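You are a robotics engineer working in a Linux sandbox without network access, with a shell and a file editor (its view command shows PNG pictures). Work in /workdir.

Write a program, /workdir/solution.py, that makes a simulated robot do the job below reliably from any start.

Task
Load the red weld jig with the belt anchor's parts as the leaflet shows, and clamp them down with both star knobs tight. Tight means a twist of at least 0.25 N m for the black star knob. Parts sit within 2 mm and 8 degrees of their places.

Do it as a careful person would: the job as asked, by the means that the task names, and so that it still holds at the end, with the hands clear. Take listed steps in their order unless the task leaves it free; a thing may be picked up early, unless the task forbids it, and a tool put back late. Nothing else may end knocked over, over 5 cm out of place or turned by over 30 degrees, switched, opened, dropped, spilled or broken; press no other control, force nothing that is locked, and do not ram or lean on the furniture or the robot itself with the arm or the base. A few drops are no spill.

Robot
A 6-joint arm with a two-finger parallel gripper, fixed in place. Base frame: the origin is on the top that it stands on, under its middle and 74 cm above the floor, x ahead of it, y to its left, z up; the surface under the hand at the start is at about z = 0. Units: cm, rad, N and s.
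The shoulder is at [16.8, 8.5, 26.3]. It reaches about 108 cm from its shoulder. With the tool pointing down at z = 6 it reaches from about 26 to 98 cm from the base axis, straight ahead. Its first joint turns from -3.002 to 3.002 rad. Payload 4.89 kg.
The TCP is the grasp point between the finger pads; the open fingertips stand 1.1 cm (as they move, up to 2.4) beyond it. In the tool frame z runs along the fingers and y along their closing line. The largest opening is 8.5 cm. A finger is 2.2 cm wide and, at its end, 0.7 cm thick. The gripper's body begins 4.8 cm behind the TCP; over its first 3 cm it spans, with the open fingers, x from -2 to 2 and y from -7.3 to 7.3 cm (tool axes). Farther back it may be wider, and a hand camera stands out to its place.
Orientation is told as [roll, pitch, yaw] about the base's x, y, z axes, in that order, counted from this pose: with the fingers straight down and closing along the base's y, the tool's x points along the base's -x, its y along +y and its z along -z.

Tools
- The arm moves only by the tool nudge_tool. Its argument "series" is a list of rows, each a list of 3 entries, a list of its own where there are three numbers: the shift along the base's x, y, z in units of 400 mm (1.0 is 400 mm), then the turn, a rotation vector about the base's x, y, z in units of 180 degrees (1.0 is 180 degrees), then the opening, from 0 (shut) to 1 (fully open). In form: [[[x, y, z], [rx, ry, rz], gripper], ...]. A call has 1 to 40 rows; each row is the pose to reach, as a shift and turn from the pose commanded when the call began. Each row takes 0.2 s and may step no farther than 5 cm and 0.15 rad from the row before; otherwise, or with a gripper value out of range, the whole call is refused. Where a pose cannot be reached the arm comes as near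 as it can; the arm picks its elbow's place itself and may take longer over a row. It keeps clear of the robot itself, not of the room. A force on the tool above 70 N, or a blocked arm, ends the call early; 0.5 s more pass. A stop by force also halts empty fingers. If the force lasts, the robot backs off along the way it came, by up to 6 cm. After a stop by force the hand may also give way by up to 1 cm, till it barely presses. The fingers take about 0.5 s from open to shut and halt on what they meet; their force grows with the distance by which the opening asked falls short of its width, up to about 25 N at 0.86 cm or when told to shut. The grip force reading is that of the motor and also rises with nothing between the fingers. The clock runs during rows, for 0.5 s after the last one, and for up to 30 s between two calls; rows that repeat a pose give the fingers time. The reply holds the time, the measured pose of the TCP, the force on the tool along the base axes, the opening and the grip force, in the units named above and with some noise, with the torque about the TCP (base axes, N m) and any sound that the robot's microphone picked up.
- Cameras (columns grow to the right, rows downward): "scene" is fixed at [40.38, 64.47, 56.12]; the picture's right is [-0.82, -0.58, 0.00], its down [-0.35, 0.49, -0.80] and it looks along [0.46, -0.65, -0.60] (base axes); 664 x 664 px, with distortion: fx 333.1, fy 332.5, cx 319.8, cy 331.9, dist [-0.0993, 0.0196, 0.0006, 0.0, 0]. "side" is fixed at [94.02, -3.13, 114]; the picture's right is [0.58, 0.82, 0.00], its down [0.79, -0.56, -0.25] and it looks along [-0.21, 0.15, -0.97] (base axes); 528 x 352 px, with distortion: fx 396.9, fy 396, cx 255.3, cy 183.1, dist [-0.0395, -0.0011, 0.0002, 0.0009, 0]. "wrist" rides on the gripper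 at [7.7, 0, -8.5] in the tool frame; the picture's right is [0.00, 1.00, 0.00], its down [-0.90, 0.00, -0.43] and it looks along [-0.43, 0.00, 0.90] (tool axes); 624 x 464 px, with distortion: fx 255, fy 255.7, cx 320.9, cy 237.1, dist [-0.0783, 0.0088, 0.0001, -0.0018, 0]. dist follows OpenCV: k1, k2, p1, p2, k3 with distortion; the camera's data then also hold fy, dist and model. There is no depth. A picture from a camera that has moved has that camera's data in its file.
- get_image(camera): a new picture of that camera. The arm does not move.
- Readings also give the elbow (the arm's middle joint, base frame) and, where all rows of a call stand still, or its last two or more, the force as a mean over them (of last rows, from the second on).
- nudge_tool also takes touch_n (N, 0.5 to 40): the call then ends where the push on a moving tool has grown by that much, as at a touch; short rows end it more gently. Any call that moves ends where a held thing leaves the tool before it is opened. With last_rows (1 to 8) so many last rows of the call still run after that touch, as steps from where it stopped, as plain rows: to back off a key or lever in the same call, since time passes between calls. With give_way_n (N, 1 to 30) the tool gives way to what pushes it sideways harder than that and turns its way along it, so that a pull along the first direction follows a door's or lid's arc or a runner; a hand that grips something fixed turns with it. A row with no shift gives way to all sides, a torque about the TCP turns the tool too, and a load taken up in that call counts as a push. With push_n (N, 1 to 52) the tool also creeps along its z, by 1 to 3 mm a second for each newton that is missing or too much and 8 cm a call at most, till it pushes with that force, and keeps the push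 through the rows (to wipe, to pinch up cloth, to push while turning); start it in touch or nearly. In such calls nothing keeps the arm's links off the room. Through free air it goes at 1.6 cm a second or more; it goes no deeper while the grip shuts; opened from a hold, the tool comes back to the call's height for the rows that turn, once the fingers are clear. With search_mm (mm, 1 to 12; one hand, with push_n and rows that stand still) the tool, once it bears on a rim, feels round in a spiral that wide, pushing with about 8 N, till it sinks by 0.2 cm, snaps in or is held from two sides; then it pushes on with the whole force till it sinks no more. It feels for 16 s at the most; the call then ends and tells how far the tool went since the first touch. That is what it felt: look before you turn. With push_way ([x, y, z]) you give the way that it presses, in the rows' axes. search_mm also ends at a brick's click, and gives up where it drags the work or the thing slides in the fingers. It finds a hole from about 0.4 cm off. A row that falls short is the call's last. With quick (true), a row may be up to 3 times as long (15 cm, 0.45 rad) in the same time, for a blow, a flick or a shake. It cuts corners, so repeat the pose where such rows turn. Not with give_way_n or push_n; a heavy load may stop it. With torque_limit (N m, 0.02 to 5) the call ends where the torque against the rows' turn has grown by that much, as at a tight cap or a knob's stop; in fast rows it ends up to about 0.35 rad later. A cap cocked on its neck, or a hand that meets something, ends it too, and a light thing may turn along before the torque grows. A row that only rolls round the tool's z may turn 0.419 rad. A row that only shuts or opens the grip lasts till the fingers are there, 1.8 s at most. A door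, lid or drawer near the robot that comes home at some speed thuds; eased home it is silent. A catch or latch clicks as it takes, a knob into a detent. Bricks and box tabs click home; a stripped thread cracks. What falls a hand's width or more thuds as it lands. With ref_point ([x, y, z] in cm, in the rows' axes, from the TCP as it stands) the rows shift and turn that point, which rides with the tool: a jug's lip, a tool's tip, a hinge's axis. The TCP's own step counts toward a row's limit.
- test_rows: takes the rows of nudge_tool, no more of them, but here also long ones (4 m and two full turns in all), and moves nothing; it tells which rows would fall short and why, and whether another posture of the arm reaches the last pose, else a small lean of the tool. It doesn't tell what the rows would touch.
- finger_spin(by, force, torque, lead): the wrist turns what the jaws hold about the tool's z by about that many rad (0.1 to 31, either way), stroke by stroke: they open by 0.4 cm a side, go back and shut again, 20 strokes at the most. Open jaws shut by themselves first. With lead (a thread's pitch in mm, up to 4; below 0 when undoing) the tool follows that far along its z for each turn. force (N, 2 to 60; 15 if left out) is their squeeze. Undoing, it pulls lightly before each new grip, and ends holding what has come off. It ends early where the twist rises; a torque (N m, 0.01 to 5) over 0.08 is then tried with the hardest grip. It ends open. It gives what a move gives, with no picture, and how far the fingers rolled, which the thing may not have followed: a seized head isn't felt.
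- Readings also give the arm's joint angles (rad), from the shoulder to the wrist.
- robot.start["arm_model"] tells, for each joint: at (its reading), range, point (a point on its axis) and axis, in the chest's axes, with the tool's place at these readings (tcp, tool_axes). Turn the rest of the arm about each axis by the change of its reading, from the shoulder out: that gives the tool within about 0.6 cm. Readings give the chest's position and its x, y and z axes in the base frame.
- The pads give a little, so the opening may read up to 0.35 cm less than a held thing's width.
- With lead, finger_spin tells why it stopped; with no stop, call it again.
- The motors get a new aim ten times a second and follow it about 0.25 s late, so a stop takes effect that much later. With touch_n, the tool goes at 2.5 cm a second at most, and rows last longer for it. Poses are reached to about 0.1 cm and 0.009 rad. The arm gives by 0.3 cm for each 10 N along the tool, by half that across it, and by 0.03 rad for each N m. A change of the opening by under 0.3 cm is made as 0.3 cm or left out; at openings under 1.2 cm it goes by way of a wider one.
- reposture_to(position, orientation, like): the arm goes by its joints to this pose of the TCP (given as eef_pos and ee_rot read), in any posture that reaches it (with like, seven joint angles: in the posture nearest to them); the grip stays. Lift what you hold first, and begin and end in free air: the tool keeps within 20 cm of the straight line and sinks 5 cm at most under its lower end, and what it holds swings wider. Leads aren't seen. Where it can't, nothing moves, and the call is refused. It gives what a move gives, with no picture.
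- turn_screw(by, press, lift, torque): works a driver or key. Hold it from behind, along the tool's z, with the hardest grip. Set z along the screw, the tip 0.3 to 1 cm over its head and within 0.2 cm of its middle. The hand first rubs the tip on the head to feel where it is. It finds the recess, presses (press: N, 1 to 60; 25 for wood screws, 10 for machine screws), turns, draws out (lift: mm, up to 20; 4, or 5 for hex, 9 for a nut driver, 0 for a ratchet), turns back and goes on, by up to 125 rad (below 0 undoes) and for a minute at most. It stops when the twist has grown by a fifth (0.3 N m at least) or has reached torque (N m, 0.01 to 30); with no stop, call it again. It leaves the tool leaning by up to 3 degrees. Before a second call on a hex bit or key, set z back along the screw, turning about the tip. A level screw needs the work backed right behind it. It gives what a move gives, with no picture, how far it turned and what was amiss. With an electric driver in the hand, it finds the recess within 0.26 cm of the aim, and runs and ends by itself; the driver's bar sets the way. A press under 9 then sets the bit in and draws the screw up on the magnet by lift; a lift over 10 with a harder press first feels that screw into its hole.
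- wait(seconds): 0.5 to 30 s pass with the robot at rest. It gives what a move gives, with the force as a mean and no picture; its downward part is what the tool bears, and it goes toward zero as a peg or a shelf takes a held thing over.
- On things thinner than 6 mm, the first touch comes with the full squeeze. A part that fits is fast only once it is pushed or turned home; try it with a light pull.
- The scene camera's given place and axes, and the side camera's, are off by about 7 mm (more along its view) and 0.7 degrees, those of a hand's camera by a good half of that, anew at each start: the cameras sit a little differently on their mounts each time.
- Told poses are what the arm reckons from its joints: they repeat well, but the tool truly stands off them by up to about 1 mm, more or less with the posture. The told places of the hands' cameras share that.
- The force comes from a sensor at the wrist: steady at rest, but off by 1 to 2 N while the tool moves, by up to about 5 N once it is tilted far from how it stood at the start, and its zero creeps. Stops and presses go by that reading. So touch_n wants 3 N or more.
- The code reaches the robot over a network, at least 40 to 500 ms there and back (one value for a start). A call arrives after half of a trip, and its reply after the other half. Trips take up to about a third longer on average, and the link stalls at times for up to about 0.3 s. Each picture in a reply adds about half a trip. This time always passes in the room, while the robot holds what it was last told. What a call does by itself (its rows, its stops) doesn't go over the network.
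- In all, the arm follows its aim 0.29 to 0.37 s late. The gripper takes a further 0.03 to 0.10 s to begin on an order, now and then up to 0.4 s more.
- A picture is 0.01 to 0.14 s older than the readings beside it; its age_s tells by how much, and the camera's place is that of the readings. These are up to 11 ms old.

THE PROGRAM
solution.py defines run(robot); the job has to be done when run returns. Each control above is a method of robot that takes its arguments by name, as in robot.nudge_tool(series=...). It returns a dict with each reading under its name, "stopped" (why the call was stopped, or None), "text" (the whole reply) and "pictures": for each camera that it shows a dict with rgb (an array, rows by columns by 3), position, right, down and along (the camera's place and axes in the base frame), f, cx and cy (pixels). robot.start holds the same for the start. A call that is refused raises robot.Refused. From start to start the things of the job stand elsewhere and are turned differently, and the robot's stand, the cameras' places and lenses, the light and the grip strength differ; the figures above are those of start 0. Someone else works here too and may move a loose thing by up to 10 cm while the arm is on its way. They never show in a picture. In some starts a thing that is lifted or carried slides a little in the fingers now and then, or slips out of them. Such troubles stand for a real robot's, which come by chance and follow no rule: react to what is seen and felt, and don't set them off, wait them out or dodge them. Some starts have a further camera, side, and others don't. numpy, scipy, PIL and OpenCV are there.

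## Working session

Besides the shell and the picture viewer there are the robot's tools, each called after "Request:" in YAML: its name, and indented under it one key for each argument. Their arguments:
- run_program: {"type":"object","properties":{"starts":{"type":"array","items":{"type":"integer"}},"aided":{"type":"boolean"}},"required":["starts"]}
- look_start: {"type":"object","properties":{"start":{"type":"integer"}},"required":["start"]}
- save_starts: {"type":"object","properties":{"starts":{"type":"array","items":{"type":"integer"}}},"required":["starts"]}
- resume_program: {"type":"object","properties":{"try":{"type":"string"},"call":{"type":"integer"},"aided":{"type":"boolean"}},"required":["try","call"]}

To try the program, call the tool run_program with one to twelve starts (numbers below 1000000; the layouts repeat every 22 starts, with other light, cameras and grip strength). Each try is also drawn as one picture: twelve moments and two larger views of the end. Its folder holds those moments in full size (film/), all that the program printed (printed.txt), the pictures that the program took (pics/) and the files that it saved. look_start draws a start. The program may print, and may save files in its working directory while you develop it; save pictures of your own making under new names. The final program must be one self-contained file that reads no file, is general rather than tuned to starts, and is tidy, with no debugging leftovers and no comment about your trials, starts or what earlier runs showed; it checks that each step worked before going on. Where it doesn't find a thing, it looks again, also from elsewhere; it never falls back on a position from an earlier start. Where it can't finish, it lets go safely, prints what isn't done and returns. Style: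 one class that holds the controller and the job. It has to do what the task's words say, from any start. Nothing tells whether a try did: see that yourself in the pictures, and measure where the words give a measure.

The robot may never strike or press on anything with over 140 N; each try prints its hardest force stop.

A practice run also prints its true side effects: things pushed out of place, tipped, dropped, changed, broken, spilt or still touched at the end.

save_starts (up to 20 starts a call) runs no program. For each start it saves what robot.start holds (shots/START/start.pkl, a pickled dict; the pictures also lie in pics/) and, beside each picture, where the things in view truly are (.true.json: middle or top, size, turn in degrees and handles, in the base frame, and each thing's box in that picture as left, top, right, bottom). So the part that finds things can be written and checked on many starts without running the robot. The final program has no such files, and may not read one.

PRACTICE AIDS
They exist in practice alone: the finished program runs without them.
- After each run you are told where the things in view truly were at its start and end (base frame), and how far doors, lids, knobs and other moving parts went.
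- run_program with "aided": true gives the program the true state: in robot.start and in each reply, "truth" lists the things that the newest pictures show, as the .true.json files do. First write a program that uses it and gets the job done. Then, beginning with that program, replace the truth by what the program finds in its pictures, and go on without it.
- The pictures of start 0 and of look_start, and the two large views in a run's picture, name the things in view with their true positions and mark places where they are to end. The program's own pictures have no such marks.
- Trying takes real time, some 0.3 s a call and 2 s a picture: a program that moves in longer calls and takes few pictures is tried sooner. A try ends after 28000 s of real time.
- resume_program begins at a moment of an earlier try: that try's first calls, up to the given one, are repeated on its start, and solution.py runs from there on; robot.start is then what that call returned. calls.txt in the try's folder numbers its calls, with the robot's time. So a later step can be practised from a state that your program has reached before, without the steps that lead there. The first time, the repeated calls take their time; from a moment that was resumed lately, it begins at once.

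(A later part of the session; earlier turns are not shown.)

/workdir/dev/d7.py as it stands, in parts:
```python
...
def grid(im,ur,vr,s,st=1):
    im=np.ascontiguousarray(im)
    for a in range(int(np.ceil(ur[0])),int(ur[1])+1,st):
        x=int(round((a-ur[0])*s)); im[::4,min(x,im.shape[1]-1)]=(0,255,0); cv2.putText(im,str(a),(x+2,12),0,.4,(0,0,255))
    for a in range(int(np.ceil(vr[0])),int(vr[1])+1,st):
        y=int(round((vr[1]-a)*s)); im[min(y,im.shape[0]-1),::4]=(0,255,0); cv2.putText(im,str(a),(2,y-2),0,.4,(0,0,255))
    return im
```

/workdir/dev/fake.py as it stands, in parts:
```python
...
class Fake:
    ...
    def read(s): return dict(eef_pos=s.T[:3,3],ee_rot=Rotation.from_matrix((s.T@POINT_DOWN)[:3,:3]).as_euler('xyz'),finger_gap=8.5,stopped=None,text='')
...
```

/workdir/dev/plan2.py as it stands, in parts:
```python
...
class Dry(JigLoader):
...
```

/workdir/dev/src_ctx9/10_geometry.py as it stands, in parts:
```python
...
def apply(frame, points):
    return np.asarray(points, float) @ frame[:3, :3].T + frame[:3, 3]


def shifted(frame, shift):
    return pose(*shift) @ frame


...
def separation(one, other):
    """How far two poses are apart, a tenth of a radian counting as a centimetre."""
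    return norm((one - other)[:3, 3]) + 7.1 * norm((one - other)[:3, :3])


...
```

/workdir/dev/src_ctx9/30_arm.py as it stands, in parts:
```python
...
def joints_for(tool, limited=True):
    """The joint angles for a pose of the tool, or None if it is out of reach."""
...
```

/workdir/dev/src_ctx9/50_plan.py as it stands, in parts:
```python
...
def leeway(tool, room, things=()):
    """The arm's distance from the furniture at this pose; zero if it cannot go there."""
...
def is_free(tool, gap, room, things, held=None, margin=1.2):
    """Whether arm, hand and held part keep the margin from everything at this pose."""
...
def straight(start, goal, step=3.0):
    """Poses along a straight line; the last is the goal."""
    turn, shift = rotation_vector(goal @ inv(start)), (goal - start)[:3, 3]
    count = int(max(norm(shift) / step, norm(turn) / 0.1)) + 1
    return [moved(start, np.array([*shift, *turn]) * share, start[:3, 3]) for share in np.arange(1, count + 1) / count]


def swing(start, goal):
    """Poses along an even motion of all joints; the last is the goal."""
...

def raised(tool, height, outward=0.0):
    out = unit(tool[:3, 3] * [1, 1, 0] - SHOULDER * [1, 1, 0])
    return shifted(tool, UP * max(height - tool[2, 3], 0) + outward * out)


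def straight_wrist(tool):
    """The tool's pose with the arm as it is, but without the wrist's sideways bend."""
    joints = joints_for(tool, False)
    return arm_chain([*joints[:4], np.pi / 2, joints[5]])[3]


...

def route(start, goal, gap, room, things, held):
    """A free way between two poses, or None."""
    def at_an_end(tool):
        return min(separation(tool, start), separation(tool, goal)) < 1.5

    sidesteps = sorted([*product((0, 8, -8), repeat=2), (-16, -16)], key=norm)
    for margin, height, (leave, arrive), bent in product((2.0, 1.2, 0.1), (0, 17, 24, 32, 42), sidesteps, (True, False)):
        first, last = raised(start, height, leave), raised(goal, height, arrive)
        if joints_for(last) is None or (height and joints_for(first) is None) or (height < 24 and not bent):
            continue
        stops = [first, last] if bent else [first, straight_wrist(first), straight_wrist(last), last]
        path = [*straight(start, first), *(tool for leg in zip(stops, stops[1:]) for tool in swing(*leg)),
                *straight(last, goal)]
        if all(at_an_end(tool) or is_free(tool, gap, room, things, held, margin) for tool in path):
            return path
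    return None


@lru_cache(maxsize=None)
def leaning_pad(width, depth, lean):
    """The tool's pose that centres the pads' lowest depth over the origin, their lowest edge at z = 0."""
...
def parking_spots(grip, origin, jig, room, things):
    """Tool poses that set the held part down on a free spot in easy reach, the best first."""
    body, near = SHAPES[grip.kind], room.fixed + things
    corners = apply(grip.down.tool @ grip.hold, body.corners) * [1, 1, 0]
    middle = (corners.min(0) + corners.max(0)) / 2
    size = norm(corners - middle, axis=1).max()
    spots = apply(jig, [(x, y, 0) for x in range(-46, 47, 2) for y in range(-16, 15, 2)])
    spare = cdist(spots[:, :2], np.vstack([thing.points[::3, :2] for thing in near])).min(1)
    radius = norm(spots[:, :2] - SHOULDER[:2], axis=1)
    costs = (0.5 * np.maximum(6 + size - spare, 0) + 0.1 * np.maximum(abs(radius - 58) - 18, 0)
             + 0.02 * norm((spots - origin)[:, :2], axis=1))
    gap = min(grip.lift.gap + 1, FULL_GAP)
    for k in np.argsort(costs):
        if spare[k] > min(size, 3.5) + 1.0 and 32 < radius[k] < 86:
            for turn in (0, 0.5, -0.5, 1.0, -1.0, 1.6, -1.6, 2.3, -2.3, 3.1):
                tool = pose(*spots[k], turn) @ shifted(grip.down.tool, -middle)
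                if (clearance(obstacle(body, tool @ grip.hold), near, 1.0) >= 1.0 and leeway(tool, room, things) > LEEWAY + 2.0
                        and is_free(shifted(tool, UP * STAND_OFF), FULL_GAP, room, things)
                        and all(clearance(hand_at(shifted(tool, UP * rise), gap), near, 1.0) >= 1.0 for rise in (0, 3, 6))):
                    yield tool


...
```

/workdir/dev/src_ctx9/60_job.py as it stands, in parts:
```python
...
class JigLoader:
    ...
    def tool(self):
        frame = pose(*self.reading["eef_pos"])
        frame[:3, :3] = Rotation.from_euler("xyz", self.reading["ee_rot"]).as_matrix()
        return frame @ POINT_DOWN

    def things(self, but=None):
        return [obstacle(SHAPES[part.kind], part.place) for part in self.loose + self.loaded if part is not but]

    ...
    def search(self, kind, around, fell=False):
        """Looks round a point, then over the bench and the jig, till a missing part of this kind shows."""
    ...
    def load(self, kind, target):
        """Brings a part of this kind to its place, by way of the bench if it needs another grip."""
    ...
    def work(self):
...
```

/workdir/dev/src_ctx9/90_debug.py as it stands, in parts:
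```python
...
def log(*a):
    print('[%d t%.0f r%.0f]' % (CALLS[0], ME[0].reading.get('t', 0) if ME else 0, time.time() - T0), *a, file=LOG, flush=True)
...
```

```bash
cd /workdir/dev && python3 sm.py '041_start[78]*' '041_start9[0-2]' | grep -v "lower True calls [2-4] \|spin \| park$\|seat knob" | cut -c1-200
```

```text
== 041_start74 [408 t1250 r1270] END
  23  | find 19 -> 19 min 0.54
  53 1 block | find ['block'] -> [('block', [36.4, -24.8], 0.85)]
  155 7 bulkhead | find ['bulkhead'] -> [('bulkhead', [38.5, -22.8], 0.66)]
  241 13 nut | SETBACK Setback('things round the nut have moved')
  257 13 nut | find ['nut'] -> [('nut', [34.5, -31.1], 0.75)]
  352 17 knob | lower True calls 7 left 0.75 aside [ 0.05 -0.1 ]
  398 18 knob | lower True calls 7 left 0.70 aside [ 0.02 -0.13]
  min {'seen': 0.54, 'hold': 0.55, 'seat': 0.73}
== 041_start83 [340 t1121 r1128] END
  23  | find 19 -> 19 min 0.53
  53 1 block | find ['block'] -> [('block', [43.7, 1.1], 0.83)]
  154 7 bulkhead | find ['bulkhead'] -> [('bulkhead', [66.4, -49.8], 0.54)]
  min {'seen': 0.56, 'hold': 0.63, 'seat': 0.72}
== 041_start84 [401 t1295 r1310] END
  23  | find 19 -> 19 min 0.53
  46 1 block | SETBACK Setback('the fingers did not close on the block')
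  50 1 block | find ['block', 'bulkhead', 'knob'] -> [('block', [88.7, -26.7], 0.88), ('knob', [77.2, -17.0], 0.65), ('bulkhead', [80.2, -8.9], 0.59)]
  99 4 bracket | SLIP bracket in jig [38.73 -6.96 9.46]
  101 4 bracket | SETBACK Setback('the bracket slipped from the fingers')
  110 4 bracket | find ['bracket'] -> [('bracket', [103.4, -18.9], 0.63)]
  112 4 bracket | SETBACK Setback('things round the bracket have moved')
  119 4 bracket | SLIP bracket in jig [38.84 -5.03 13.06]
  121 4 bracket | SETBACK Setback('the bracket slipped from the fingers')
  130 4 bracket | find ['bracket'] -> [('bracket', [101.8, -19.7], 0.65)]
  280 14 plate | SLIP plate in jig [29.31 7.59 13.1 ]
  282 14 plate | SETBACK Setback('the plate slipped from the fingers')
  290 14 plate | find ['plate'] -> [('plate', [93.2, -3.6], 0.61)]
  336 16 strap | lower True calls 8 left 0.04 aside [ 0.07 -0.18]
  377 18 knob | find ['knob'] -> [('knob', [82.0, -1.2], 0.73)]
  min {'seen': 0.57, 'hold': 0.62, 'seat': 0.69}
== 041_start85 [365 t1134 r1214] END
  23  | find 19 -> 19 min 0.48
  48 1 block | SETBACK Setback('the leaflet stood in the way')
  292 17 knob | find ['knob'] -> [('knob', [70.5, 41.3], 0.74)]
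  330 18 knob | find ['knob'] -> [('knob', [46.4, -2.5], 0.71)]
  min {'seen': 0.46, 'hold': 0.59, 'seat': 0.68}
== 041_start86 [524 t1578 r1772] END
  23  | find 19 -> 19 min 0.52
  39 1 block | SETBACK Setback('things round the block have moved')
  43 1 block | find ['bulkhead'] -> [('bulkhead', [49.5, -14.3], 0.56)]
  119 6 bulkhead | SETBACK Setback('things round the bulkhead have moved')
  126 6 bulkhead | SLIP bulkhead in jig [-29.41 -13.63 14.38]
  128 6 bulkhead | SETBACK Setback('the bulkhead slipped from the fingers')
  137 6 bulkhead | find ['bulkhead'] -> [('bulkhead', [50.1, -14.4], 0.56)]
  162 7 bulkhead | SETBACK Setback('the leaflet stood in the way')
  170 7 bulkhead | SLIP bulkhead in jig [14.88 -4.59 15.59]
  172 7 bulkhead | SETBACK Setback('the bulkhead slipped from the fingers')
  180 7 bulkhead | find ['bulkhead'] -> []
  184 7 bulkhead | find ['bulkhead'] -> []
  192 7 bulkhead | find ['bulkhead'] -> []
  196 7 bulkhead | find ['bulkhead'] -> []
  200 7 bulkhead | find ['bulkhead', 'knob'] -> [('bulkhead', [80.9, 28.0], 0.56, 'DOWN', [-0.0, -1.0, -0.0])]
  204 7 bulkhead | find ['knob'] -> []
  228 7 bulkhead | find ['knob'] -> [('knob', [43.9, -8.2], 0.57, 'DOWN', [-0.0, 1.0, -0.0])]
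  244 7 bulkhead | find ['bulkhead'] -> [('bulkhead', [45.9, -22.2], 0.51, 'DOWN', [-1.0, -0.0, -0.0])]
  261 7 bulkhead | find ['bulkhead'] -> [('bulkhead', [40.7, -19.8], 0.52)]
  366 14 plate | SLIP plate in jig [28.51 17.01 11.21]
  368 14 plate | SETBACK Setback('the plate slipped from the fingers')
  376 14 plate | find ['plate'] -> [('plate', [68.4, 49.5], 0.51)]
  447 18 knob | SLIP knob in jig [-30.26 -16.94 8.32]
  449 18 knob | SETBACK Setback('the knob slipped from the fingers')
  457 18 knob | find ['knob'] -> [('knob', [53.5, -17.3], 0.59, 'DOWN', [-0.0, -0.0, 1.0])]
  473 18 knob | find ['knob'] -> [('knob', [52.7, -12.6], 0.56, 'DOWN', [-0.0, 1.0, -0.0])]
  489 18 knob | find ['knob'] -> [('knob', [49.1, -5.4], 0.73)]
  min {'seen': 0.53, 'hold': 0.61, 'seat': 0.69}
== 041_start87 [396 t1178 r1256] END
  23  | find 19 -> 19 min 0.40
  97 4 bracket | find ['bracket'] -> [('bracket', [46.6, -34.5], 0.65)]
  146 7 bulkhead | SLIP bulkhead in jig [-31.95 6.91 12.16]
  148 7 bulkhead | SETBACK Setback('the bulkhead slipped from the fingers')
  156 7 bulkhead | find ['bulkhead'] -> [('bulkhead', [23.6, -86.8], 0.58, 'DOWN', [-0.0, -1.0, -0.0])]
  172 7 bulkhead | find ['bulkhead'] -> [('bulkhead', [48.8, -35.0], 0.54, 'DOWN', [1.0, -0.0, -0.0])]
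  188 7 bulkhead | find ['bulkhead'] -> [('bulkhead', [46.6, -13.0], 0.52)]
  282 13 nut | SLIP nut in jig [26.59 18.08 9.83]
  284 13 nut | SETBACK Setback('the nut slipped from the fingers')
  292 13 nut | find ['nut'] -> [('nut', [17.6, -30.8], 0.65)]
  294 13 nut | SETBACK Setback('things round the nut have moved')
  min {'seen': 0.53, 'hold': 0.61, 'seat': 0.71}
== 041_start88 [382 t1138 r1168] END
  23  | find 19 -> 19 min 0.57
  53 1 block | find ['block'] -> [('block', [83.7, 32.1], 0.85)]
  62 1 block | hold block sup 0.82 d [0.01 0. 0.2 ] [-0. -4.2 -0.1] gap 4.39
  92 3 bracket | hold bracket sup 0.84 d [ 0.02 -0.01 0.41] [ 0.1 -0.8 -0.1] gap 0.23
  110 4 bracket | SETBACK Setback('the leaflet stood in the way')
  253 13 nut | find ['nut'] -> [('nut', [45.4, 5.3], 0.75)]
  347 18 knob | find ['knob'] -> [('knob', [73.9, 44.9], 0.74)]
  min {'seen': 0.54, 'hold': 0.57, 'seat': 0.72}
== 041_start89 [374 t1173 r1254] END
  23  | find 19 -> 19 min 0.47
  31 0 block | SLIP block in jig [-7.31 -2.06 14.18]
  33 0 block | SETBACK Setback('the block slipped from the fingers')
  57 0 block | find ['block'] -> [('block', [34.5, -24.5], 0.88)]
  150 6 bulkhead | SLIP bulkhead in jig [ 2.2 11.79 13.75]
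  152 6 bulkhead | SETBACK Setback('the bulkhead slipped from the fingers')
  160 6 bulkhead | find ['bulkhead'] -> [('bulkhead', [43.9, 24.2], 0.64)]
  211 9 tube | hold tube sup 0.93 d [0.31 0.05 0. ] [-0. 3.1 -0.1] gap 1.83
  295 15 strap | SETBACK Setback('the fingers did not close on the strap')
  299 15 strap | find ['strap', 'knob'] -> [('strap', [89.8, 32.0], 0.88), ('knob', [72.3, 29.8], 0.77)]
  min {'seen': 0.56, 'hold': 0.57, 'seat': 0.7}
== 041_start90 [447 t1520 r1553] END
  23  | find 19 -> 19 min 0.43
  46 1 block | hold block sup 0.73 d [-0.46 0.01 0.42] [-0. -7.2 0.5] gap 6.19
  70 1 block | lower False calls 21 left 1.34 aside [ 0.09 -0.14]
  95 1 block | lower False calls 21 left 1.65 aside [ 0.04 -0.15]
  105 1 block | find ['block'] -> [('block', [48.2, -0.3], 0.56)]
  126 2 channel | SLIP channel in jig [ -6.19 -15.86 11.7 ]
  128 2 channel | SETBACK Setback('the channel slipped from the fingers')
  136 2 channel | find ['channel'] -> [('channel', [76.3, -17.5], 0.54)]
  180 4 bracket | find ['bracket'] -> [('bracket', [48.3, -0.6], 0.73)]
  238 7 bulkhead | find ['bulkhead'] -> [('bulkhead', [48.1, -0.5], 0.56)]
  248 7 bulkhead | hold bulkhead sup 0.83 d [-0.15 0.05 0.66] [ 0. -0.4 0.1] gap 0.25
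  304 11 nut | SLIP nut in jig [-5.08 9.85 11.36]
  306 11 nut | SETBACK Setback('the nut slipped from the fingers')
  314 11 nut | find ['nut'] -> [('nut', [56.2, -35.6], 0.77)]
  352 13 nut | hold nut sup 0.87 d [-0.05 0.04 0.35] [-0. 5.3 0. ] gap 1.88
  368 14 plate | hold plate sup 0.84 d [-0.14 -0.01 0.36] [0. 0. 0.3] gap 0.25
  min {'seen': 0.54, 'hold': 0.61, 'seat': 0.68}
== 041_start91 [352 t1066 r1098] END
  23  | find 19 -> 19 min 0.46
  95 4 bracket | find ['bracket'] -> [('bracket', [45.3, -14.7], 0.71)]
  140 6 bulkhead | lower True calls 7 left 0.03 aside [0.07 0.16]
  160 7 bulkhead | lower True calls 7 left 0.02 aside [0.04 0.11]
  179 9 tube | seen tube ('0.43', ([-0.05, -0.02]), (-1.5))
  250 13 nut | find ['nut'] -> [('nut', [52.6, -2.0], 0.73)]
  min {'seen': 0.43, 'hold': 0.62, 'seat': 0.68}
== 041_start92 [396 t1327 r1318] END
  23  | find 19 -> 19 min 0.37
  96 4 bracket | find ['bracket'] -> [('bracket', [53.2, 4.9], 0.59)]
  112 5 doubler | seen doubler ('0.39', ([ 0.02, -0. ]), (0.0))
  126 5 doubler | find ['doubler'] -> [('doubler', [53.5, 3.7], 0.52)]
  240 12 nut | find ['nut'] -> [('nut', [46.3, -4.6], 0.67)]
  270 13 nut | find ['nut'] -> [('nut', [71.6, -44.4], 0.65)]
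  364 18 knob | find ['knob'] -> [('knob', [76.1, -42.7], 0.7)]
  min {'seen': 0.39, 'hold': 0.62, 'seat': 0.67}
```

```bash
cd /workdir/dev && cat > t55.py <<'E'
import pickle,glob,re,numpy as np,os
exec(''.join(open(f).read()+'\n\n' for f in sorted(glob.glob('/workdir/dev/src/[0-6]*.py'))))
np.set_printoptions(precision=1,suppress=True,linewidth=200)
rows=[]
for d in sorted(glob.glob('/workdir/runs/0*')):
    if not os.path.exists(d+'/world.pkl') or not os.path.exists(d+'/log.txt'): continue
    J=inv(pickle.load(open(d+'/world.pkl','rb'))['jig']); L=open(d+'/log.txt').read().split('\n')
    for i,l in enumerate(L):
        m=re.search(r'SLIP (\w+) in jig \[(.*)\]',l)
        if not m: continue
        kind=m[1]; at=np.array(m[2].split(),float); found=None
        for l2 in L[i+1:]:
            m2=re.search(r"\('%s', \[([-\d.]+), ([-\d.]+)\], ([\d.]+)(, 'DOWN')?"%kind,l2)
            if m2 and float(m2[3])>0.4: found=apply(J,[float(m2[1]),float(m2[2]),0]); down=bool(m2[4]); break
            m2=re.search(r"fallen %s .* merit ([\d.]+) mid \[(.*?)\] .*perched True"%kind,l2)
            if m2 and float(m2[1])>0.45: found=np.array(m2[2].split(),float); down='perch'; break
            if 'LOAD' in l2: break
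        src=None
        for l2 in L[i::-1]:
            m2=re.search(r" pick %s \[(.*?)\]"%kind,l2)
            if m2: src=apply(J,[*np.array(m2[1].split(),float),0]); break
        row=re.search(r'stopped in row (\d+)',L[i-1])
        rows.append((kind,d.split('/')[-1],at,src,found,found is not None and down,row and row[1]))
for r in sorted(rows,key=lambda r:r[0]):
    print(r[0],r[1],'at',r[2],'carried %.0f'%norm((r[2]-r[3])[:2]) if r[3] is not None else '', 'row',r[6],'-> %.1f'%norm((r[4]-r[2])[:2]) if r[4] is not None else '-> LOST',r[5] or '')
print(len(rows))
E
python3 t55.py
```

```text
block 010_start1 at [23.9 -5.  13.7] carried 9 row 7 -> 2.2 
block 027_start42 at [-11.4   0.   13.5] carried 31 row 26 -> 31.2 
block 027_start42 at [-30.9 -11.1   8.5] carried 9 row 7 -> 6.7 
block 028_start36 at [-11.5   0.   13.4] carried 10 row None -> 12.0 
block 035_start54 at [42.2 19.8  5.5] carried 4 row 5 -> 4.3 
block 036_start53 at [-36.1   6.9   8.3] carried 4 row 7 -> 2.9 
block 037_start66 at [-18.1   1.7  10.9] carried 2 row 8 -> 0.9 
block 038_start60 at [-23.2   1.5  10.5] carried 2 row 8 -> 1.9 
block 038_start76 at [42.4 19.8  5.2] carried 4 row 5 -> 4.3 
block 038_start78 at [ 0.2 12.1 11.1] carried 0 row 9 -> 1.5 
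block 041_start89 at [-7.3 -2.1 14.2] carried 37 row 21 -> 4.7 perch
block 041_start998 at [ 30.9 -11.6  11.4] carried 2 row 9 -> 2.1 
bracket 010_start11 at [-49.5   3.4  12.2] carried 5 row 8 -> 24.7 True
bracket 013_start11 at [-45.8  -2.3  15.9] carried 6 row 7 -> 3.2 True
bracket 035_start63 at [32.4 -6.2 10.2] carried 2 row 6 -> 2.6 
bracket 037_start68 at [-39.6  -9.1   9.4] carried 5 row 6 -> 4.1 
bracket 037_start70 at [22.9  5.2 14.4] carried 2 row 9 -> 5.4 perch
bracket 037_start70 at [18.1  4.2 13.3] carried 2 row 9 -> 4.6 True
bracket 037_start70 at [20.8 -6.7 14.6] carried 7 row 5 -> 0.9 True
bracket 038_start60 at [-24.6   2.1  14.5] carried 2 row 9 -> 2.7 
bracket 038_start70 at [ 13.9 -20.1  15.6] carried 57 row 15 -> 10.0 True
bracket 038_start70 at [  4.2 -19.3  14.9] carried 2 row 4 -> 14.3 perch
bracket 038_start73 at [-33.4  -4.5  13.3] carried 3 row 7 -> 2.9 
bracket 041_start84 at [38.7 -7.   9.5] carried 7 row 7 -> 5.9 
bracket 041_start84 at [38.8 -5.  13.1] carried 5 row 8 -> 3.1 
bulkhead 017_start16 at [-20.8 -11.1  12.8] carried 1 row 8 -> 0.6 True
bulkhead 035_start55 at [-22.9  -3.9  12.6] carried 1 row 8 -> 0.6 True
bulkhead 036_start52 at [39.7  1.1 11.7] carried 6 row 8 -> 1.5 
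bulkhead 041_start86 at [-29.4 -13.6  14.4] carried 1 row 9 -> 1.5 
bulkhead 041_start86 at [14.9 -4.6 15.6] carried 25 row 9 -> 7.5 True
bulkhead 041_start87 at [-31.9   6.9  12.2] carried 1 row 8 -> 0.1 True
bulkhead 041_start89 at [ 2.2 11.8 13.8] carried 1 row 6 -> 0.9 
channel 027_start40 at [ -9.8 -17.1  11.2] carried 0 row 8 -> 0.2 
channel 041_start90 at [ -6.2 -15.9  11.7] carried 0 row 9 -> 0.1 
doubler 036_start45 at [-23.3  10.8   9.4] carried 5 row 7 -> 4.1 
doubler 037_start61 at [-26.9   8.   11.8] carried 0 row 7 -> 0.4 
doubler 037_start66 at [-24.2   9.6  12.2] carried 0 row 8 -> 0.1 
knob 036_start53 at [-21.9 -14.   12.3] carried 0 row 9 -> 0.2 
knob 041_start86 at [-30.3 -16.9   8.3] carried 11 row 8 -> 2.7 True
knob 041_start998 at [ 27.  -19.3  13.3] carried 13 row 5 -> LOST 
nut 013_start13 at [ 16.6 -16.8   6.2] carried 0 row 5 -> 0.1 
nut 035_start64 at [44.2 -0.6  9.7] carried 5 row 8 -> 1.2 
nut 036_start48 at [-26.3   2.4  11.4] carried 2 row 8 -> 1.2 
nut 036_start53 at [-11.6   8.9  12.2] carried 4 row 9 -> 4.7 
nut 038_start78 at [ 4.2 -7.8 13.2] carried 27 row 10 -> 6.8 
nut 038_start80 at [21.6 12.3  3.6] carried 20 row 9 -> 0.5 
nut 041_start87 at [26.6 18.1  9.8] carried 6 row 8 -> 5.7 
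nut 041_start90 at [-5.1  9.8 11.4] carried 3 row 9 -> 1.2 
plate 038_start73 at [30.2 21.7  9.8] carried 3 row 7 -> 1.9 
plate 041_start84 at [29.3  7.6 13.1] carried 10 row 5 -> 5.8 
plate 041_start86 at [28.5 17.  11.2] carried 0 row 9 -> 0.1 
strap 037_start61 at [ 36.  -17.3  11.7] carried 0 row 8 -> 5.7 True
strap 041_start998 at [ 22.4 -15.5  11.6] carried 0 row 8 -> 0.5 
tube 010_start1 at [-34.9   4.3   9.6] carried 5 row 7 -> 3.6 
tube 035_start64 at [23.9 -0.6 13.6] carried 0 row 9 -> 5.1 True
55
```

```bash
cd /workdir/dev && cat plan2.py; cat sm.py; ls
```

```text
import pickle,glob,sys,time,numpy as np
exec(''.join(open(f).read()+'\n\n' for f in sorted(glob.glob('/workdir/dev/src/[0-6]*.py'))))
np.set_printoptions(precision=1,suppress=True,linewidth=200)
class Rob:
    class Refused(Exception): pass
class Dry(JigLoader):
    def __init__(s,w):
        s.robot=Rob; s.T=w['jig']@pose(0,-8,35); s.T=pose(*s.T[:3,3])@POINT_DOWN; s.gap=FULL_GAP; s.jig=w['jig']; s.leaflet=w['leaflet']; s.leaflet_home=s.held=None
        s.room=make_room(s.jig,s.leaflet); s.loose=[Record(kind=k,place=p) for k,p in w['parts']]; s.loaded=[]; s.lost=[]; s.jig_views=[]; s.out=[]
        s.mount=np.eye(4); s.mount[:3]=np.array([[0,1,0],[-.9,0,-.43],[-.43,0,.9],[7.7,0,-8.5]]).T; s.reading=dict(finger_gap=1)
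    @property
    def tool(s): return s.T
    def follow(s,path,aim=None,**k): s.T=path[-1]; return True
    def look(s): return Record(tool=s.T)
    def survey(s): pass
    def sight_leaflet(s): pass
    def search(s,*a): pass
    def carry_leaflet(s,path):
        a=s.leaflet; JigLoader.carry_leaflet(s,path); s.out.append('LEAFLET by %s yaw %.1f'%(inv(s.jig)[:2,:3]@(s.leaflet-a)[:3,3],yaw_of(inv(a)@s.leaflet)))
    def pick(s,part,g):
        s.travel(shifted(part.place@inv(g.hold),g.lift.way*STAND_OFF),max(g.lift.gap,3.0))
        if g.cost>3.5 or not g.direct: s.out.append('%s r%.0f c%.1f lean%.0f w%.1f%s'%(part.kind,norm(part.place[:2,3]-SHOULDER[:2]),g.cost,np.degrees(np.arccos(min(1,-(part.place@inv(g.hold))[2,2]))),g.width,'' if g.direct else ' PARK%.1f'%g.skew))
        s.held=g; s.loose=[o for o in s.loose if o is not part]; g.hold,g.skew,g.source=g.squared,0.0,part.place
    def let_go(s,gap):
        s.last=s.held; s.at=s.T@s.held.hold; JigLoader.let_go(s,gap)
    def park(s,target=None):
        JigLoader.park(s,target); s.lost.clear(); s.loose.append(Record(kind=s.last.kind,place=settled(s.last.kind,s.at)))
    def insert(s,target):
        e=way_in(s.held,s.jig@target,s.room,s.things())
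        if e is None: return None
        k=s.held.kind; local=inv(s.jig)@e.place; s.travel(shifted(e.place,UP*(HOVER-local[2,3]))@inv(s.held.hold)); s.T=e.place@inv(s.held.hold); s.let_go(e.gap); return Record(kind=k,place=e.place)
    def check_seat(s,p): s.loaded.append(p); return True
    def has_fallen_home(s,*a): return False
    def persist(s,step,*a):
        def f(*a):
            try: return step(*a)
            except Setback as e:
                if 'does not go in' not in str(e): s.out.append('<%s>'%e)
                raise
        return JigLoader.persist(s,f,*a)
def simulate(w):
    d=Dry(w); d.work(); return d.out
if __name__=='__main__':
  for a in sys.argv[1:]:
    t=time.time(); w=pickle.load(open(f'worlds/{a}.pkl' if a.isdigit() else a,'rb')); o=simulate(w); print(a,'%.0fs'%(time.time()-t),'; '.join(o),flush=True)
import sys,re,glob
# compact digest of a run's log: only what is out of the ordinary
for name in sys.argv[1:]:
  for d in sorted(glob.glob(f'/workdir/runs/{name}')):
    L=open(d+'/log.txt').read().replace('np.float64','').replace('array','').split('\n'); print('==',d.split('/')[-1],L[-2][:30]); cur=''; sup={'seen':[],'hold':[],'seat':[]}
    for i,l in enumerate(L):
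        m=re.match(r'\[(\d+) t\d+ r\d+\] +(.*)',l)
        if not m:
            if 'Error' in l or 'Trouble:' in l: print('   ',l[:200])
            continue
        c,t=m.groups(); o=None; num=lambda s:[float(x) for x in re.findall(r'-?\d+\.?\d*(?:e-?\d+)?',s)]
        if t.startswith('LOAD'): cur=t[5:]
        elif t.startswith('find'): o=t if not re.match(r'find \d',t) else 'find %s -> %d min %.2f'%(t.split()[1],t.count("('"),min(num(x)[2] for x in t.split("('")[1:]) if "('" in t else 0)
        elif t.startswith('pick '): o=t if 'park' in t else None
        elif t.startswith(('SLIP','SETBACK','TROUBLE','park')): o=t.split(' F ')[0] if t!='park' else None
        elif t.startswith('seen'):
            n=num(t); sup['seen'].append(n[0] if n else 0); o=t if not n or n[0]<.45 else None
        elif t.startswith('hold'):
            n=num(t); sup['hold'].append(n[0]); o=t if n[0]<.5 or max(map(abs,n[1:4]))>.35 or max(map(abs,n[4:7]))>3 else None
        elif t.startswith('seat'):
            n=num(t); sup['seat'].append(n[4]); o=t if n[4]<.6 or max(map(abs,n[:3]))>.12 or abs(n[3])>3 else None
        elif t.startswith('lower'): o=t if num(t)[0]>1 or 'False' in t else None
        elif t.startswith('!'):
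            if 'finger_spin' in t: o='spin '+t[t.index('fingers rolled')+15:][:90] if 'stopped' in t else None
            elif 'left the tool' not in t and ('TOUCH' not in t or 'heard' in t or 'stops so' in t): o=t[:260]
        if o and 'does not go in' not in o: print(' ',c,cur,'|',re.sub(r' +',' ',o)[:230])
    print('  min',{k:min(v,default=0) for k,v in sup.items()})
a.txt
b.txt
ba.py
base.py
build.sh
cases.pkl
col.py
collect.py
crop.py
d7.py
det.py
det2.py
det3.py
draw.py
ds.py
e1.txt
e2.txt
fake.py
fall.py
fish.py
fitdims.py
fitjig.py
fitknob.py
fitparts.py
he7.npy
he7b.npy
known.pkl
leaf.py
leaf2.py
leaf3.py
mont.py
mos.py
o1.txt
o2.txt
plan0.py
plan1.py
plan2.py
probe_drop.py
probe_tail.py
recal.py
res.py
rp.py
slab.py
sm.py
src
src_ctx3
src_ctx4
src_ctx5
src_ctx6
src_ctx8
src_ctx9
stats.py
t1.py
t10.py
t11.py
t12.py
t13.py
t14.py
t15.py
t16.py
t17.py
t18.py
t19.py
t2.py
t20.py
t21.py
t22.py
t23.py
t24.py
t25.py
t26.py
t27.py
t28.py
t29.py
t3.py
t30.py
t31.py
t32.py
t4.py
t40.py
t41.py
t42.py
t43.py
t44.py
t45.py
t46.py
t47.py
t48.py
t49.py
t5.py
t50.py
t51.py
t52.py
t53.py
t54.py
t55.py
t6.py
t7.py
t8.py
t9.py
top1.py
util.py
w32.pkl
worlds
```

```bash
cd /workdir/dev && ls worlds | tr '\n' ' '; cat > t56.py <<'E'
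import sys,os
exec(open('plan2.py').read().split("if __name__")[0])
class Rec(Dry):
    def travel(s,goal,gap=None):
        s.rec=[] if s.held else None; s.T0=s.T
        Dry.travel(s,goal,gap)
        if s.held:
            J=inv(s.jig); P=np.array([(J@t@s.held.hold)[:3,3] for t in [s.T0,*s.rec]]); seg=norm(np.diff(P,axis=0),axis=1); M=(P[1:]+P[:-1])/2
            js=np.array([joints_for(t,False) for t in [s.T0,*s.rec]])
            s.stat.append((s.held.kind,seg.sum(),seg[M[:,1]<-17].sum(),seg[M[:,1]<-22].sum(),seg[(abs(M[:,0])<15)&(abs(M[:,1])<9)].sum(),P[:,2].max(),min(P[0,1],P[-1,1])-P[:,1].min(),P[:,1].min(),abs(np.diff(js,axis=0)).max(),len(P)))
        s.rec=None
    rec=None
    def follow(s,path,aim=None,**k):
        if s.rec is not None: s.rec+=path
        return Dry.follow(s,path,aim,**k)
W={}
for f in sorted(glob.glob('/workdir/runs/0[34]*/world.pkl')): W[int(f.split('start')[1].split('/')[0])%22]=f
tot=[]
for L in [l for l in sorted(W) if l%2==int(sys.argv[1])]:
    t=time.time(); d=Rec(pickle.load(open(W[L],'rb'))); d.stat=[]; d.work(); S=np.array([r[1:] for r in d.stat]); tot.append([*S[:,:4].sum(0),len(S),S[:,-1].sum()])
    print(L,'%.0fs'%(time.time()-t),'n',len(S),'len %.0f edge %.0f off %.0f jig %.0f'%tuple(S[:,:4].sum(0)),'zmax %.0f dj %.2f'%(S[:,4].max(),S[:,7].max()),'bulges',[(r[0],round(r[6]),round(r[7])) for r in d.stat if r[6]>2 and r[7]<-17],[o[:30] for o in d.out if o[0] in '<L'],flush=True)
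print(np.sum(tot,0))
E
export OMP_NUM_THREADS=1 OPENBLAS_NUM_THREADS=1; (python3 t56.py 0 > o1.txt 2>&1 &  python3 t56.py 1 > o2.txt 2>&1; wait); cat o1.txt o2.txt
```

```text
0.pkl 1.pkl 10.pkl 11.pkl 12.pkl 13.pkl 14.pkl 15.pkl 16.pkl 17.pkl 18.pkl 19.pkl 2.pkl 20.pkl 21.pkl 3.pkl 4.pkl 5.pkl 6.pkl 7.pkl 8.pkl 9.pkl 0 45s n 22 len 536 edge 2 off 0 jig 216 zmax 12 dj 0.20 bulges [] ['LEAFLET by [4. 6.] yaw -0.2', '<the leaflet stood in the way>', 'LEAFLET by [-4. -6.] yaw 0.2']
2 14s n 21 len 865 edge 27 off 0 jig 414 zmax 17 dj 0.17 bulges [('channel', 4, -20)] []
4 22s n 24 len 867 edge 106 off 40 jig 368 zmax 22 dj 0.18 bulges [('bracket', 2, -18), ('doubler', 10, -26)] []
6 14s n 23 len 762 edge 42 off 0 jig 299 zmax 12 dj 0.18 bulges [('channel', 5, -21)] []
8 22s n 22 len 820 edge 35 off 0 jig 325 zmax 16 dj 0.15 bulges [('knob', 2, -19)] []
10 28s n 22 len 722 edge 113 off 40 jig 254 zmax 11 dj 0.15 bulges [('block', 12, -26), ('block', 5, -19), ('channel', 5, -22), ('bulkhead', 6, -21)] []
12 16s n 22 len 674 edge 10 off 0 jig 307 zmax 13 dj 0.18 bulges [] []
14 10s n 19 len 603 edge 8 off 0 jig 264 zmax 16 dj 0.17 bulges [] []
16 17s n 21 len 740 edge 19 off 0 jig 291 zmax 12 dj 0.16 bulges [('channel', 5, -21)] []
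18 13s n 20 len 636 edge 15 off 0 jig 256 zmax 19 dj 0.17 bulges [] []
20 51s n 20 len 754 edge 10 off 0 jig 325 zmax 14 dj 0.23 bulges [] ['LEAFLET by [8. 3.] yaw -0.4', '<the leaflet stood in the way>', 'LEAFLET by [-8. -3.] yaw 0.4']
[7978.8  387.7   80.6 3319.5  236.  4365. ]
1 17s n 19 len 753 edge 74 off 0 jig 335 zmax 16 dj 0.17 bulges [('strap', 12, -21)] []
3 12s n 21 len 771 edge 117 off 57 jig 289 zmax 12 dj 0.16 bulges [('channel', 4, -18), ('bracket', 13, -25), ('nut', 12, -24)] []
5 17s n 22 len 720 edge 40 off 0 jig 334 zmax 16 dj 0.20 bulges [('nut', 3, -19)] []
7 14s n 21 len 676 edge 11 off 0 jig 275 zmax 12 dj 0.18 bulges [] []
9 11s n 20 len 634 edge 18 off 0 jig 295 zmax 15 dj 0.18 bulges [('channel', 5, -21)] []
11 14s n 21 len 718 edge 102 off 58 jig 252 zmax 12 dj 0.17 bulges [('channel', 5, -20), ('bracket', 15, -31), ('bracket', 2, -18)] []
13 13s n 20 len 668 edge 18 off 0 jig 273 zmax 22 dj 0.15 bulges [] []
15 30s n 21 len 647 edge 28 off 2 jig 258 zmax 18 dj 0.21 bulges [('channel', 5, -22), ('knob', 5, -17)] []
17 15s n 21 len 712 edge 42 off 14 jig 329 zmax 18 dj 0.16 bulges [('nut', 5, -28)] []
19 30s n 21 len 682 edge 26 off 0 jig 242 zmax 13 dj 0.16 bulges [('channel', 5, -23)] ['LEAFLET by [8. 9.] yaw -0.4', '<the leaflet stood in the way>', 'LEAFLET by [-8. -9.] yaw 0.4']
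21 9s n 21 len 789 edge 42 off 0 jig 327 zmax 15 dj 0.16 bulges [] []
[7770.7  518.2  131.5 3208.   228.  4153. ]
```

```bash
cd /workdir/dev && python3 - <<'E'
import re
p='src/50_plan.py'; s=open(p).read()
old=s[s.index('def route(start'):s.index('@lru_cache(maxsize=None)\ndef leaning_pad')]
new='''def ways(start, goal, loaded):
    """Ways between two poses, each with the margin it has to keep; a load first stays low and over the bench."""
    for height, margin in product((0, 14, 17, 20) if loaded else (), (2.0, 1.2)):
        first, last = raised(start, height), raised(goal, height)
        yield [*straight(start, first), *beeline(first, last), *straight(last, goal)], margin
    sidesteps = sorted([*product((0, 8, -8), repeat=2), (-16, -16)], key=norm)
    for margin, height, (leave, arrive), bent in product((2.0, 1.2, 0.1), (0, 17, 24, 32, 42), sidesteps, (True, False)):
        first, last = raised(start, height, leave), raised(goal, height, arrive)
        if joints_for(last) is None or (height and joints_for(first) is None) or (height < 24 and not bent):
            continue
        stops = [first, last] if bent else [first, straight_wrist(first), straight_wrist(last), last]
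        yield [*straight(start, first), *(tool for leg in zip(stops, stops[1:]) for tool in swing(*leg)),
               *straight(last, goal)], margin


def route(start, goal, gap, room, things, held):
    """A free way between two poses, or None."""
    def at_an_end(tool):
        return min(separation(tool, start), separation(tool, goal)) < 1.5

    return next((path for path, margin in ways(start, goal, bool(held))
                 if all(at_an_end(tool) or is_free(tool, gap, room, things, held, margin) for tool in path)), None)


'''
s=s.replace(old,new)
s=s.replace('''def raised(tool''','''def beeline(start, goal):
    """Poses that turn as in a swing, but keep the TCP on a straight line."""
    path = swing(start, goal)
    points = np.linspace(start[:3, 3], goal[:3, 3], len(path) + 1)[1:]
    return [shifted(tool, point - tool[:3, 3]) for tool, point in zip(path, points)]


def raised(tool''')
s=s.replace('''    spots = apply(jig, [(x, y, 0) for x in range(-46, 47, 2) for y in range(-16, 15, 2)])
''','''    grid = np.array([(x, y, 0) for x in range(-46, 47, 2) for y in range(-16, 15, 2)])
    spots = apply(jig, grid)
''').replace('''             + 0.02 * norm((spots - origin)[:, :2], axis=1))''','''             + 0.1 * np.maximum(-8 - grid[:, 1], 0) + 0.02 * norm((spots - origin)[:, :2], axis=1))''')
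open(p,'w').write(s)
E
export OMP_NUM_THREADS=1 OPENBLAS_NUM_THREADS=1; (python3 t56.py 0 > o1.txt 2>&1 &  python3 t56.py 1 > o2.txt 2>&1; wait); cat o1.txt o2.txt
```

```text
0 46s n 22 len 502 edge 3 off 0 jig 200 zmax 11 dj 0.27 bulges [] ['LEAFLET by [4. 6.] yaw -0.2', '<the leaflet stood in the way>', 'LEAFLET by [-4. -6.] yaw 0.2']
2 13s n 21 len 740 edge 3 off 0 jig 407 zmax 14 dj 0.26 bulges [] []
4 21s n 24 len 773 edge 13 off 0 jig 359 zmax 11 dj 0.26 bulges [] []
6 14s n 23 len 599 edge 0 off 0 jig 269 zmax 12 dj 0.25 bulges [] []
8 22s n 22 len 750 edge 2 off 0 jig 356 zmax 14 dj 0.28 bulges [] []
10 20s n 22 len 611 edge 3 off 0 jig 256 zmax 11 dj 0.16 bulges [] []
12 11s n 22 len 613 edge 7 off 0 jig 285 zmax 12 dj 0.34 bulges [] []
14 7s n 19 len 566 edge 4 off 0 jig 270 zmax 11 dj 0.28 bulges [] []
16 12s n 21 len 655 edge 10 off 0 jig 322 zmax 14 dj 0.23 bulges [] []
18 9s n 20 len 574 edge 10 off 0 jig 244 zmax 11 dj 0.24 bulges [] []
20 37s n 20 len 654 edge 4 off 0 jig 298 zmax 17 dj 0.21 bulges [] ['LEAFLET by [8. 3.] yaw -0.4', '<the leaflet stood in the way>', 'LEAFLET by [-8. -3.] yaw 0.4']
[7037.2   58.1    0.  3265.7  236.  4199. ]
1 17s n 19 len 659 edge 44 off 0 jig 333 zmax 14 dj 0.18 bulges [('strap', 12, -21)] []
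3 12s n 21 len 630 edge 7 off 0 jig 272 zmax 11 dj 0.20 bulges [] []
5 17s n 22 len 660 edge 6 off 0 jig 313 zmax 11 dj 0.23 bulges [] []
7 14s n 21 len 626 edge 6 off 0 jig 293 zmax 14 dj 0.26 bulges [] []
9 11s n 20 len 561 edge 7 off 0 jig 258 zmax 12 dj 0.24 bulges [] []
11 14s n 21 len 621 edge 0 off 0 jig 263 zmax 14 dj 0.17 bulges [] []
13 14s n 20 len 748 edge 0 off 0 jig 250 zmax 36 dj 0.25 bulges [] []
15 26s n 21 len 570 edge 7 off 2 jig 263 zmax 15 dj 0.22 bulges [] []
17 10s n 21 len 634 edge 9 off 2 jig 305 zmax 12 dj 0.26 bulges [] []
19 21s n 21 len 621 edge 4 off 0 jig 271 zmax 14 dj 0.23 bulges [] ['LEAFLET by [8. 9.] yaw -0.4', '<the leaflet stood in the way>', 'LEAFLET by [-8. -9.] yaw 0.4']
21 7s n 21 len 684 edge 15 off 0 jig 336 zmax 14 dj 0.24 bulges [] []
[7012.9  103.6    3.4 3156.1  228.  4032. ]
```

```bash
cd /workdir/dev && cat > t57.py <<'E'
import sys
exec(open('t56.py').read().split("tot=[]")[0])
class R2(Rec):
    def travel(s,goal,gap=None):
        a=s.T; path=route(s.tool,goal,s.held.width,s.room,s.things(),s.held) if s.held else None
        Rec.travel(s,goal,gap)
        if s.held:
            r=s.stat[-1]; J=inv(s.jig)
            if r[5]>20 or r[8]>0.27 or r[6]>5:
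                js=np.array([joints_for(t,False) for t in [a,*path]]); d=abs(np.diff(js,axis=0))
                print(r[0],np.array(r[1:]),'from',(J@a)[:3,3],'to',(J@goal)[:3,3],'lean',np.degrees(np.arccos(-a[2,2])).round(),'dj',(d.max(0)*100).round(),'lee',leeway(a,s.room,s.things()),leeway(goal,s.room,s.things()))
                for (p,m),_ in zip(ways(a,goal,True),range(8)):
                    bad=[i for i,t in enumerate(p) if not is_free(t,s.held.width,s.room,s.things(),s.held,m)]
                    print('   ',m,len(p),bad,[round(leeway(p[i],s.room,s.things()),1) for i in bad])
                    if not bad: break
for L in map(int,sys.argv[1:]):
    d=R2(pickle.load(open(W[L],'rb'))); d.stat=[]; d.work(); print(L,'base in jig',inv(d.jig)[:2,3])
E
export OMP_NUM_THREADS=1 OPENBLAS_NUM_THREADS=1; python3 t57.py 13 12 1
```

```text
bracket [189.9   0.    0.    0.   36.5  19.9  -6.1   0.1  60. ] from [-32.2  14.9  11.9] to [32.8 15.9 14.5] lean 45.0 dj [ 5.  6.  6.  8. 13.  8.] lee 12.835507633009794 6.276108904803804
    2.0 33 [3, 4, 5, 6, 7, 8, 9, 10, 11, 12, 13, 14, 15, 16, 17, 18, 19, 20, 21, 22, 23, 24, 25, 26, 27, 28, 29] [0.0, 0.0, 0.0, 0.0, 0.0, 0.0, np.float64(10.9), np.float64(10.3), np.float64(9.8), np.float64(9.2), np.float64(8.6), np.float64(8.0), np.float64(7.3), np.float64(6.8), np.float64(6.2), np.float64(5.5), np.float64(4.8), np.float64(4.2), np.float64(3.5), np.float64(2.9), np.float64(2.3), np.float64(1.8), np.float64(1.2), np.float64(0.7), np.float64(1.2), np.float64(2.9), np.float64(5.3)]
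    1.2 33 [3, 4, 5, 6, 7, 8, 9, 10, 11, 12, 13, 14, 15, 16, 17, 18, 19, 20, 21, 22, 23, 24, 25, 26, 27, 28] [0.0, 0.0, 0.0, 0.0, 0.0, 0.0, np.float64(10.9), np.float64(10.3), np.float64(9.8), np.float64(9.2), np.float64(8.6), np.float64(8.0), np.float64(7.3), np.float64(6.8), np.float64(6.2), np.float64(5.5), np.float64(4.8), np.float64(4.2), np.float64(3.5), np.float64(2.9), np.float64(2.3), np.float64(1.8), np.float64(1.2), np.float64(0.7), np.float64(1.2), np.float64(2.9)]
    2.0 33 [3, 4, 5, 6, 7, 8, 9, 10, 11, 12, 13, 14, 15, 16, 17, 18, 19, 20, 21, 22, 23, 24, 25, 26, 27, 28, 29] [0.0, 0.0, 0.0, 0.0, 0.0, 0.0, np.float64(11.6), np.float64(11.1), np.float64(10.5), np.float64(9.8), np.float64(9.2), np.float64(8.5), np.float64(7.8), np.float64(7.4), np.float64(6.7), np.float64(6.0), np.float64(5.2), np.float64(4.5), np.float64(3.9), np.float64(3.2), np.float64(2.6), np.float64(2.0), np.float64(1.4), np.float64(0.9), np.float64(1.3), np.float64(3.0), np.float64(5.3)]
    1.2 33 [3, 4, 5, 6, 7, 8, 9, 10, 11, 12, 13, 14, 15, 16, 17, 18, 19, 20, 21, 22, 23, 24, 25, 26, 27, 28] [0.0, 0.0, 0.0, 0.0, 0.0, 0.0, np.float64(11.6), np.float64(11.1), np.float64(10.5), np.float64(9.8), np.float64(9.2), np.float64(8.5), np.float64(7.8), np.float64(7.4), np.float64(6.7), np.float64(6.0), np.float64(5.2), np.float64(4.5), np.float64(3.9), np.float64(3.2), np.float64(2.6), np.float64(2.0), np.float64(1.4), np.float64(0.9), np.float64(1.3), np.float64(3.0)]
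    2.0 34 [4, 5, 6, 7, 8, 9, 10, 11, 12, 13, 14, 15, 16, 17, 18, 19, 20, 21, 22, 23, 24, 25, 26, 27, 28, 29] [0.0, 0.0, 0.0, 0.0, 0.0, 0.0, np.float64(13.0), np.float64(12.5), np.float64(11.9), np.float64(11.2), np.float64(10.6), np.float64(10.3), np.float64(9.6), np.float64(8.8), np.float64(8.1), np.float64(7.3), np.float64(6.6), np.float64(5.9), np.float64(5.2), np.float64(4.5), np.float64(3.9), np.float64(3.3), np.float64(2.8), np.float64(2.3), np.float64(2.5), np.float64(3.8)]
    1.2 34 [4, 5, 6, 7, 8, 9, 10, 11, 12, 13, 14, 15, 16, 17, 18, 19, 20, 21, 22, 23, 24, 25, 26, 27, 28] [0.0, 0.0, 0.0, 0.0, 0.0, 0.0, np.float64(13.0), np.float64(12.5), np.float64(11.9), np.float64(11.2), np.float64(10.6), np.float64(10.3), np.float64(9.6), np.float64(8.8), np.float64(8.1), np.float64(7.3), np.float64(6.6), np.float64(5.9), np.float64(5.2), np.float64(4.5), np.float64(3.9), np.float64(3.3), np.float64(2.8), np.float64(2.3), np.float64(2.5)]
    2.0 36 [5, 6, 7, 8, 9, 10, 28, 29] [0.0, 0.0, 0.0, 0.0, 0.0, 0.0, np.float64(3.9), np.float64(4.0)]
    1.2 36 [5, 6, 7, 8, 9, 10] [0.0, 0.0, 0.0, 0.0, 0.0, 0.0]
13 base in jig [ 60.1 -14.5]
nut [40.4  0.   0.  22.8 11.   0.  -9.3  0.3 20. ] from [30.6 -9.3 11.6] to [-7.   5.4 13.6] lean 0.0 dj [ 1. 17. 34. 17.  0.  7.] lee 6.632727867993554 12.730397374691979
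    2.0 18 [11, 12, 13] [np.float64(12.4), np.float64(12.5), np.float64(12.5)]
    1.2 18 [] []
12 base in jig [-60.1  25.4]
strap [ 78.3  34.7   0.    8.9  14.3  12.4 -21.5   0.1  39. ] from [-48.2 -10.3   9.1] to [ 9.4 -3.8 13.7] lean 45.0 dj [6. 6. 2. 7. 2. 7.] lee 7.495995713441761 6.504739424146055
    2.0 34 [19, 20, 21, 22, 23, 24, 25, 26, 27, 28, 29, 30, 31] [np.float64(5.8), np.float64(5.8), 0.0, 0.0, 0.0, 0.0, 0.0, np.float64(6.6), np.float64(6.7), np.float64(6.7), np.float64(6.7), np.float64(6.7), np.float64(6.6)]
    1.2 34 [21, 22, 23, 24, 25] [0.0, 0.0, 0.0, 0.0, 0.0]
    2.0 35 [22, 23, 24, 25, 26] [0.0, 0.0, 0.0, 0.0, 0.0]
    1.2 35 [22, 23, 24, 25, 26] [0.0, 0.0, 0.0, 0.0, 0.0]
    2.0 37 [23, 24, 25, 26, 27] [0.0, 0.0, 0.0, 0.0, 0.0]
    1.2 37 [23, 24, 25, 26, 27] [0.0, 0.0, 0.0, 0.0, 0.0]
    2.0 39 [24, 25, 26, 27, 28] [0.0, 0.0, 0.0, 0.0, 0.0]
    1.2 39 [24, 25, 26, 27, 28] [0.0, 0.0, 0.0, 0.0, 0.0]
1 base in jig [-45.   25.6]
```

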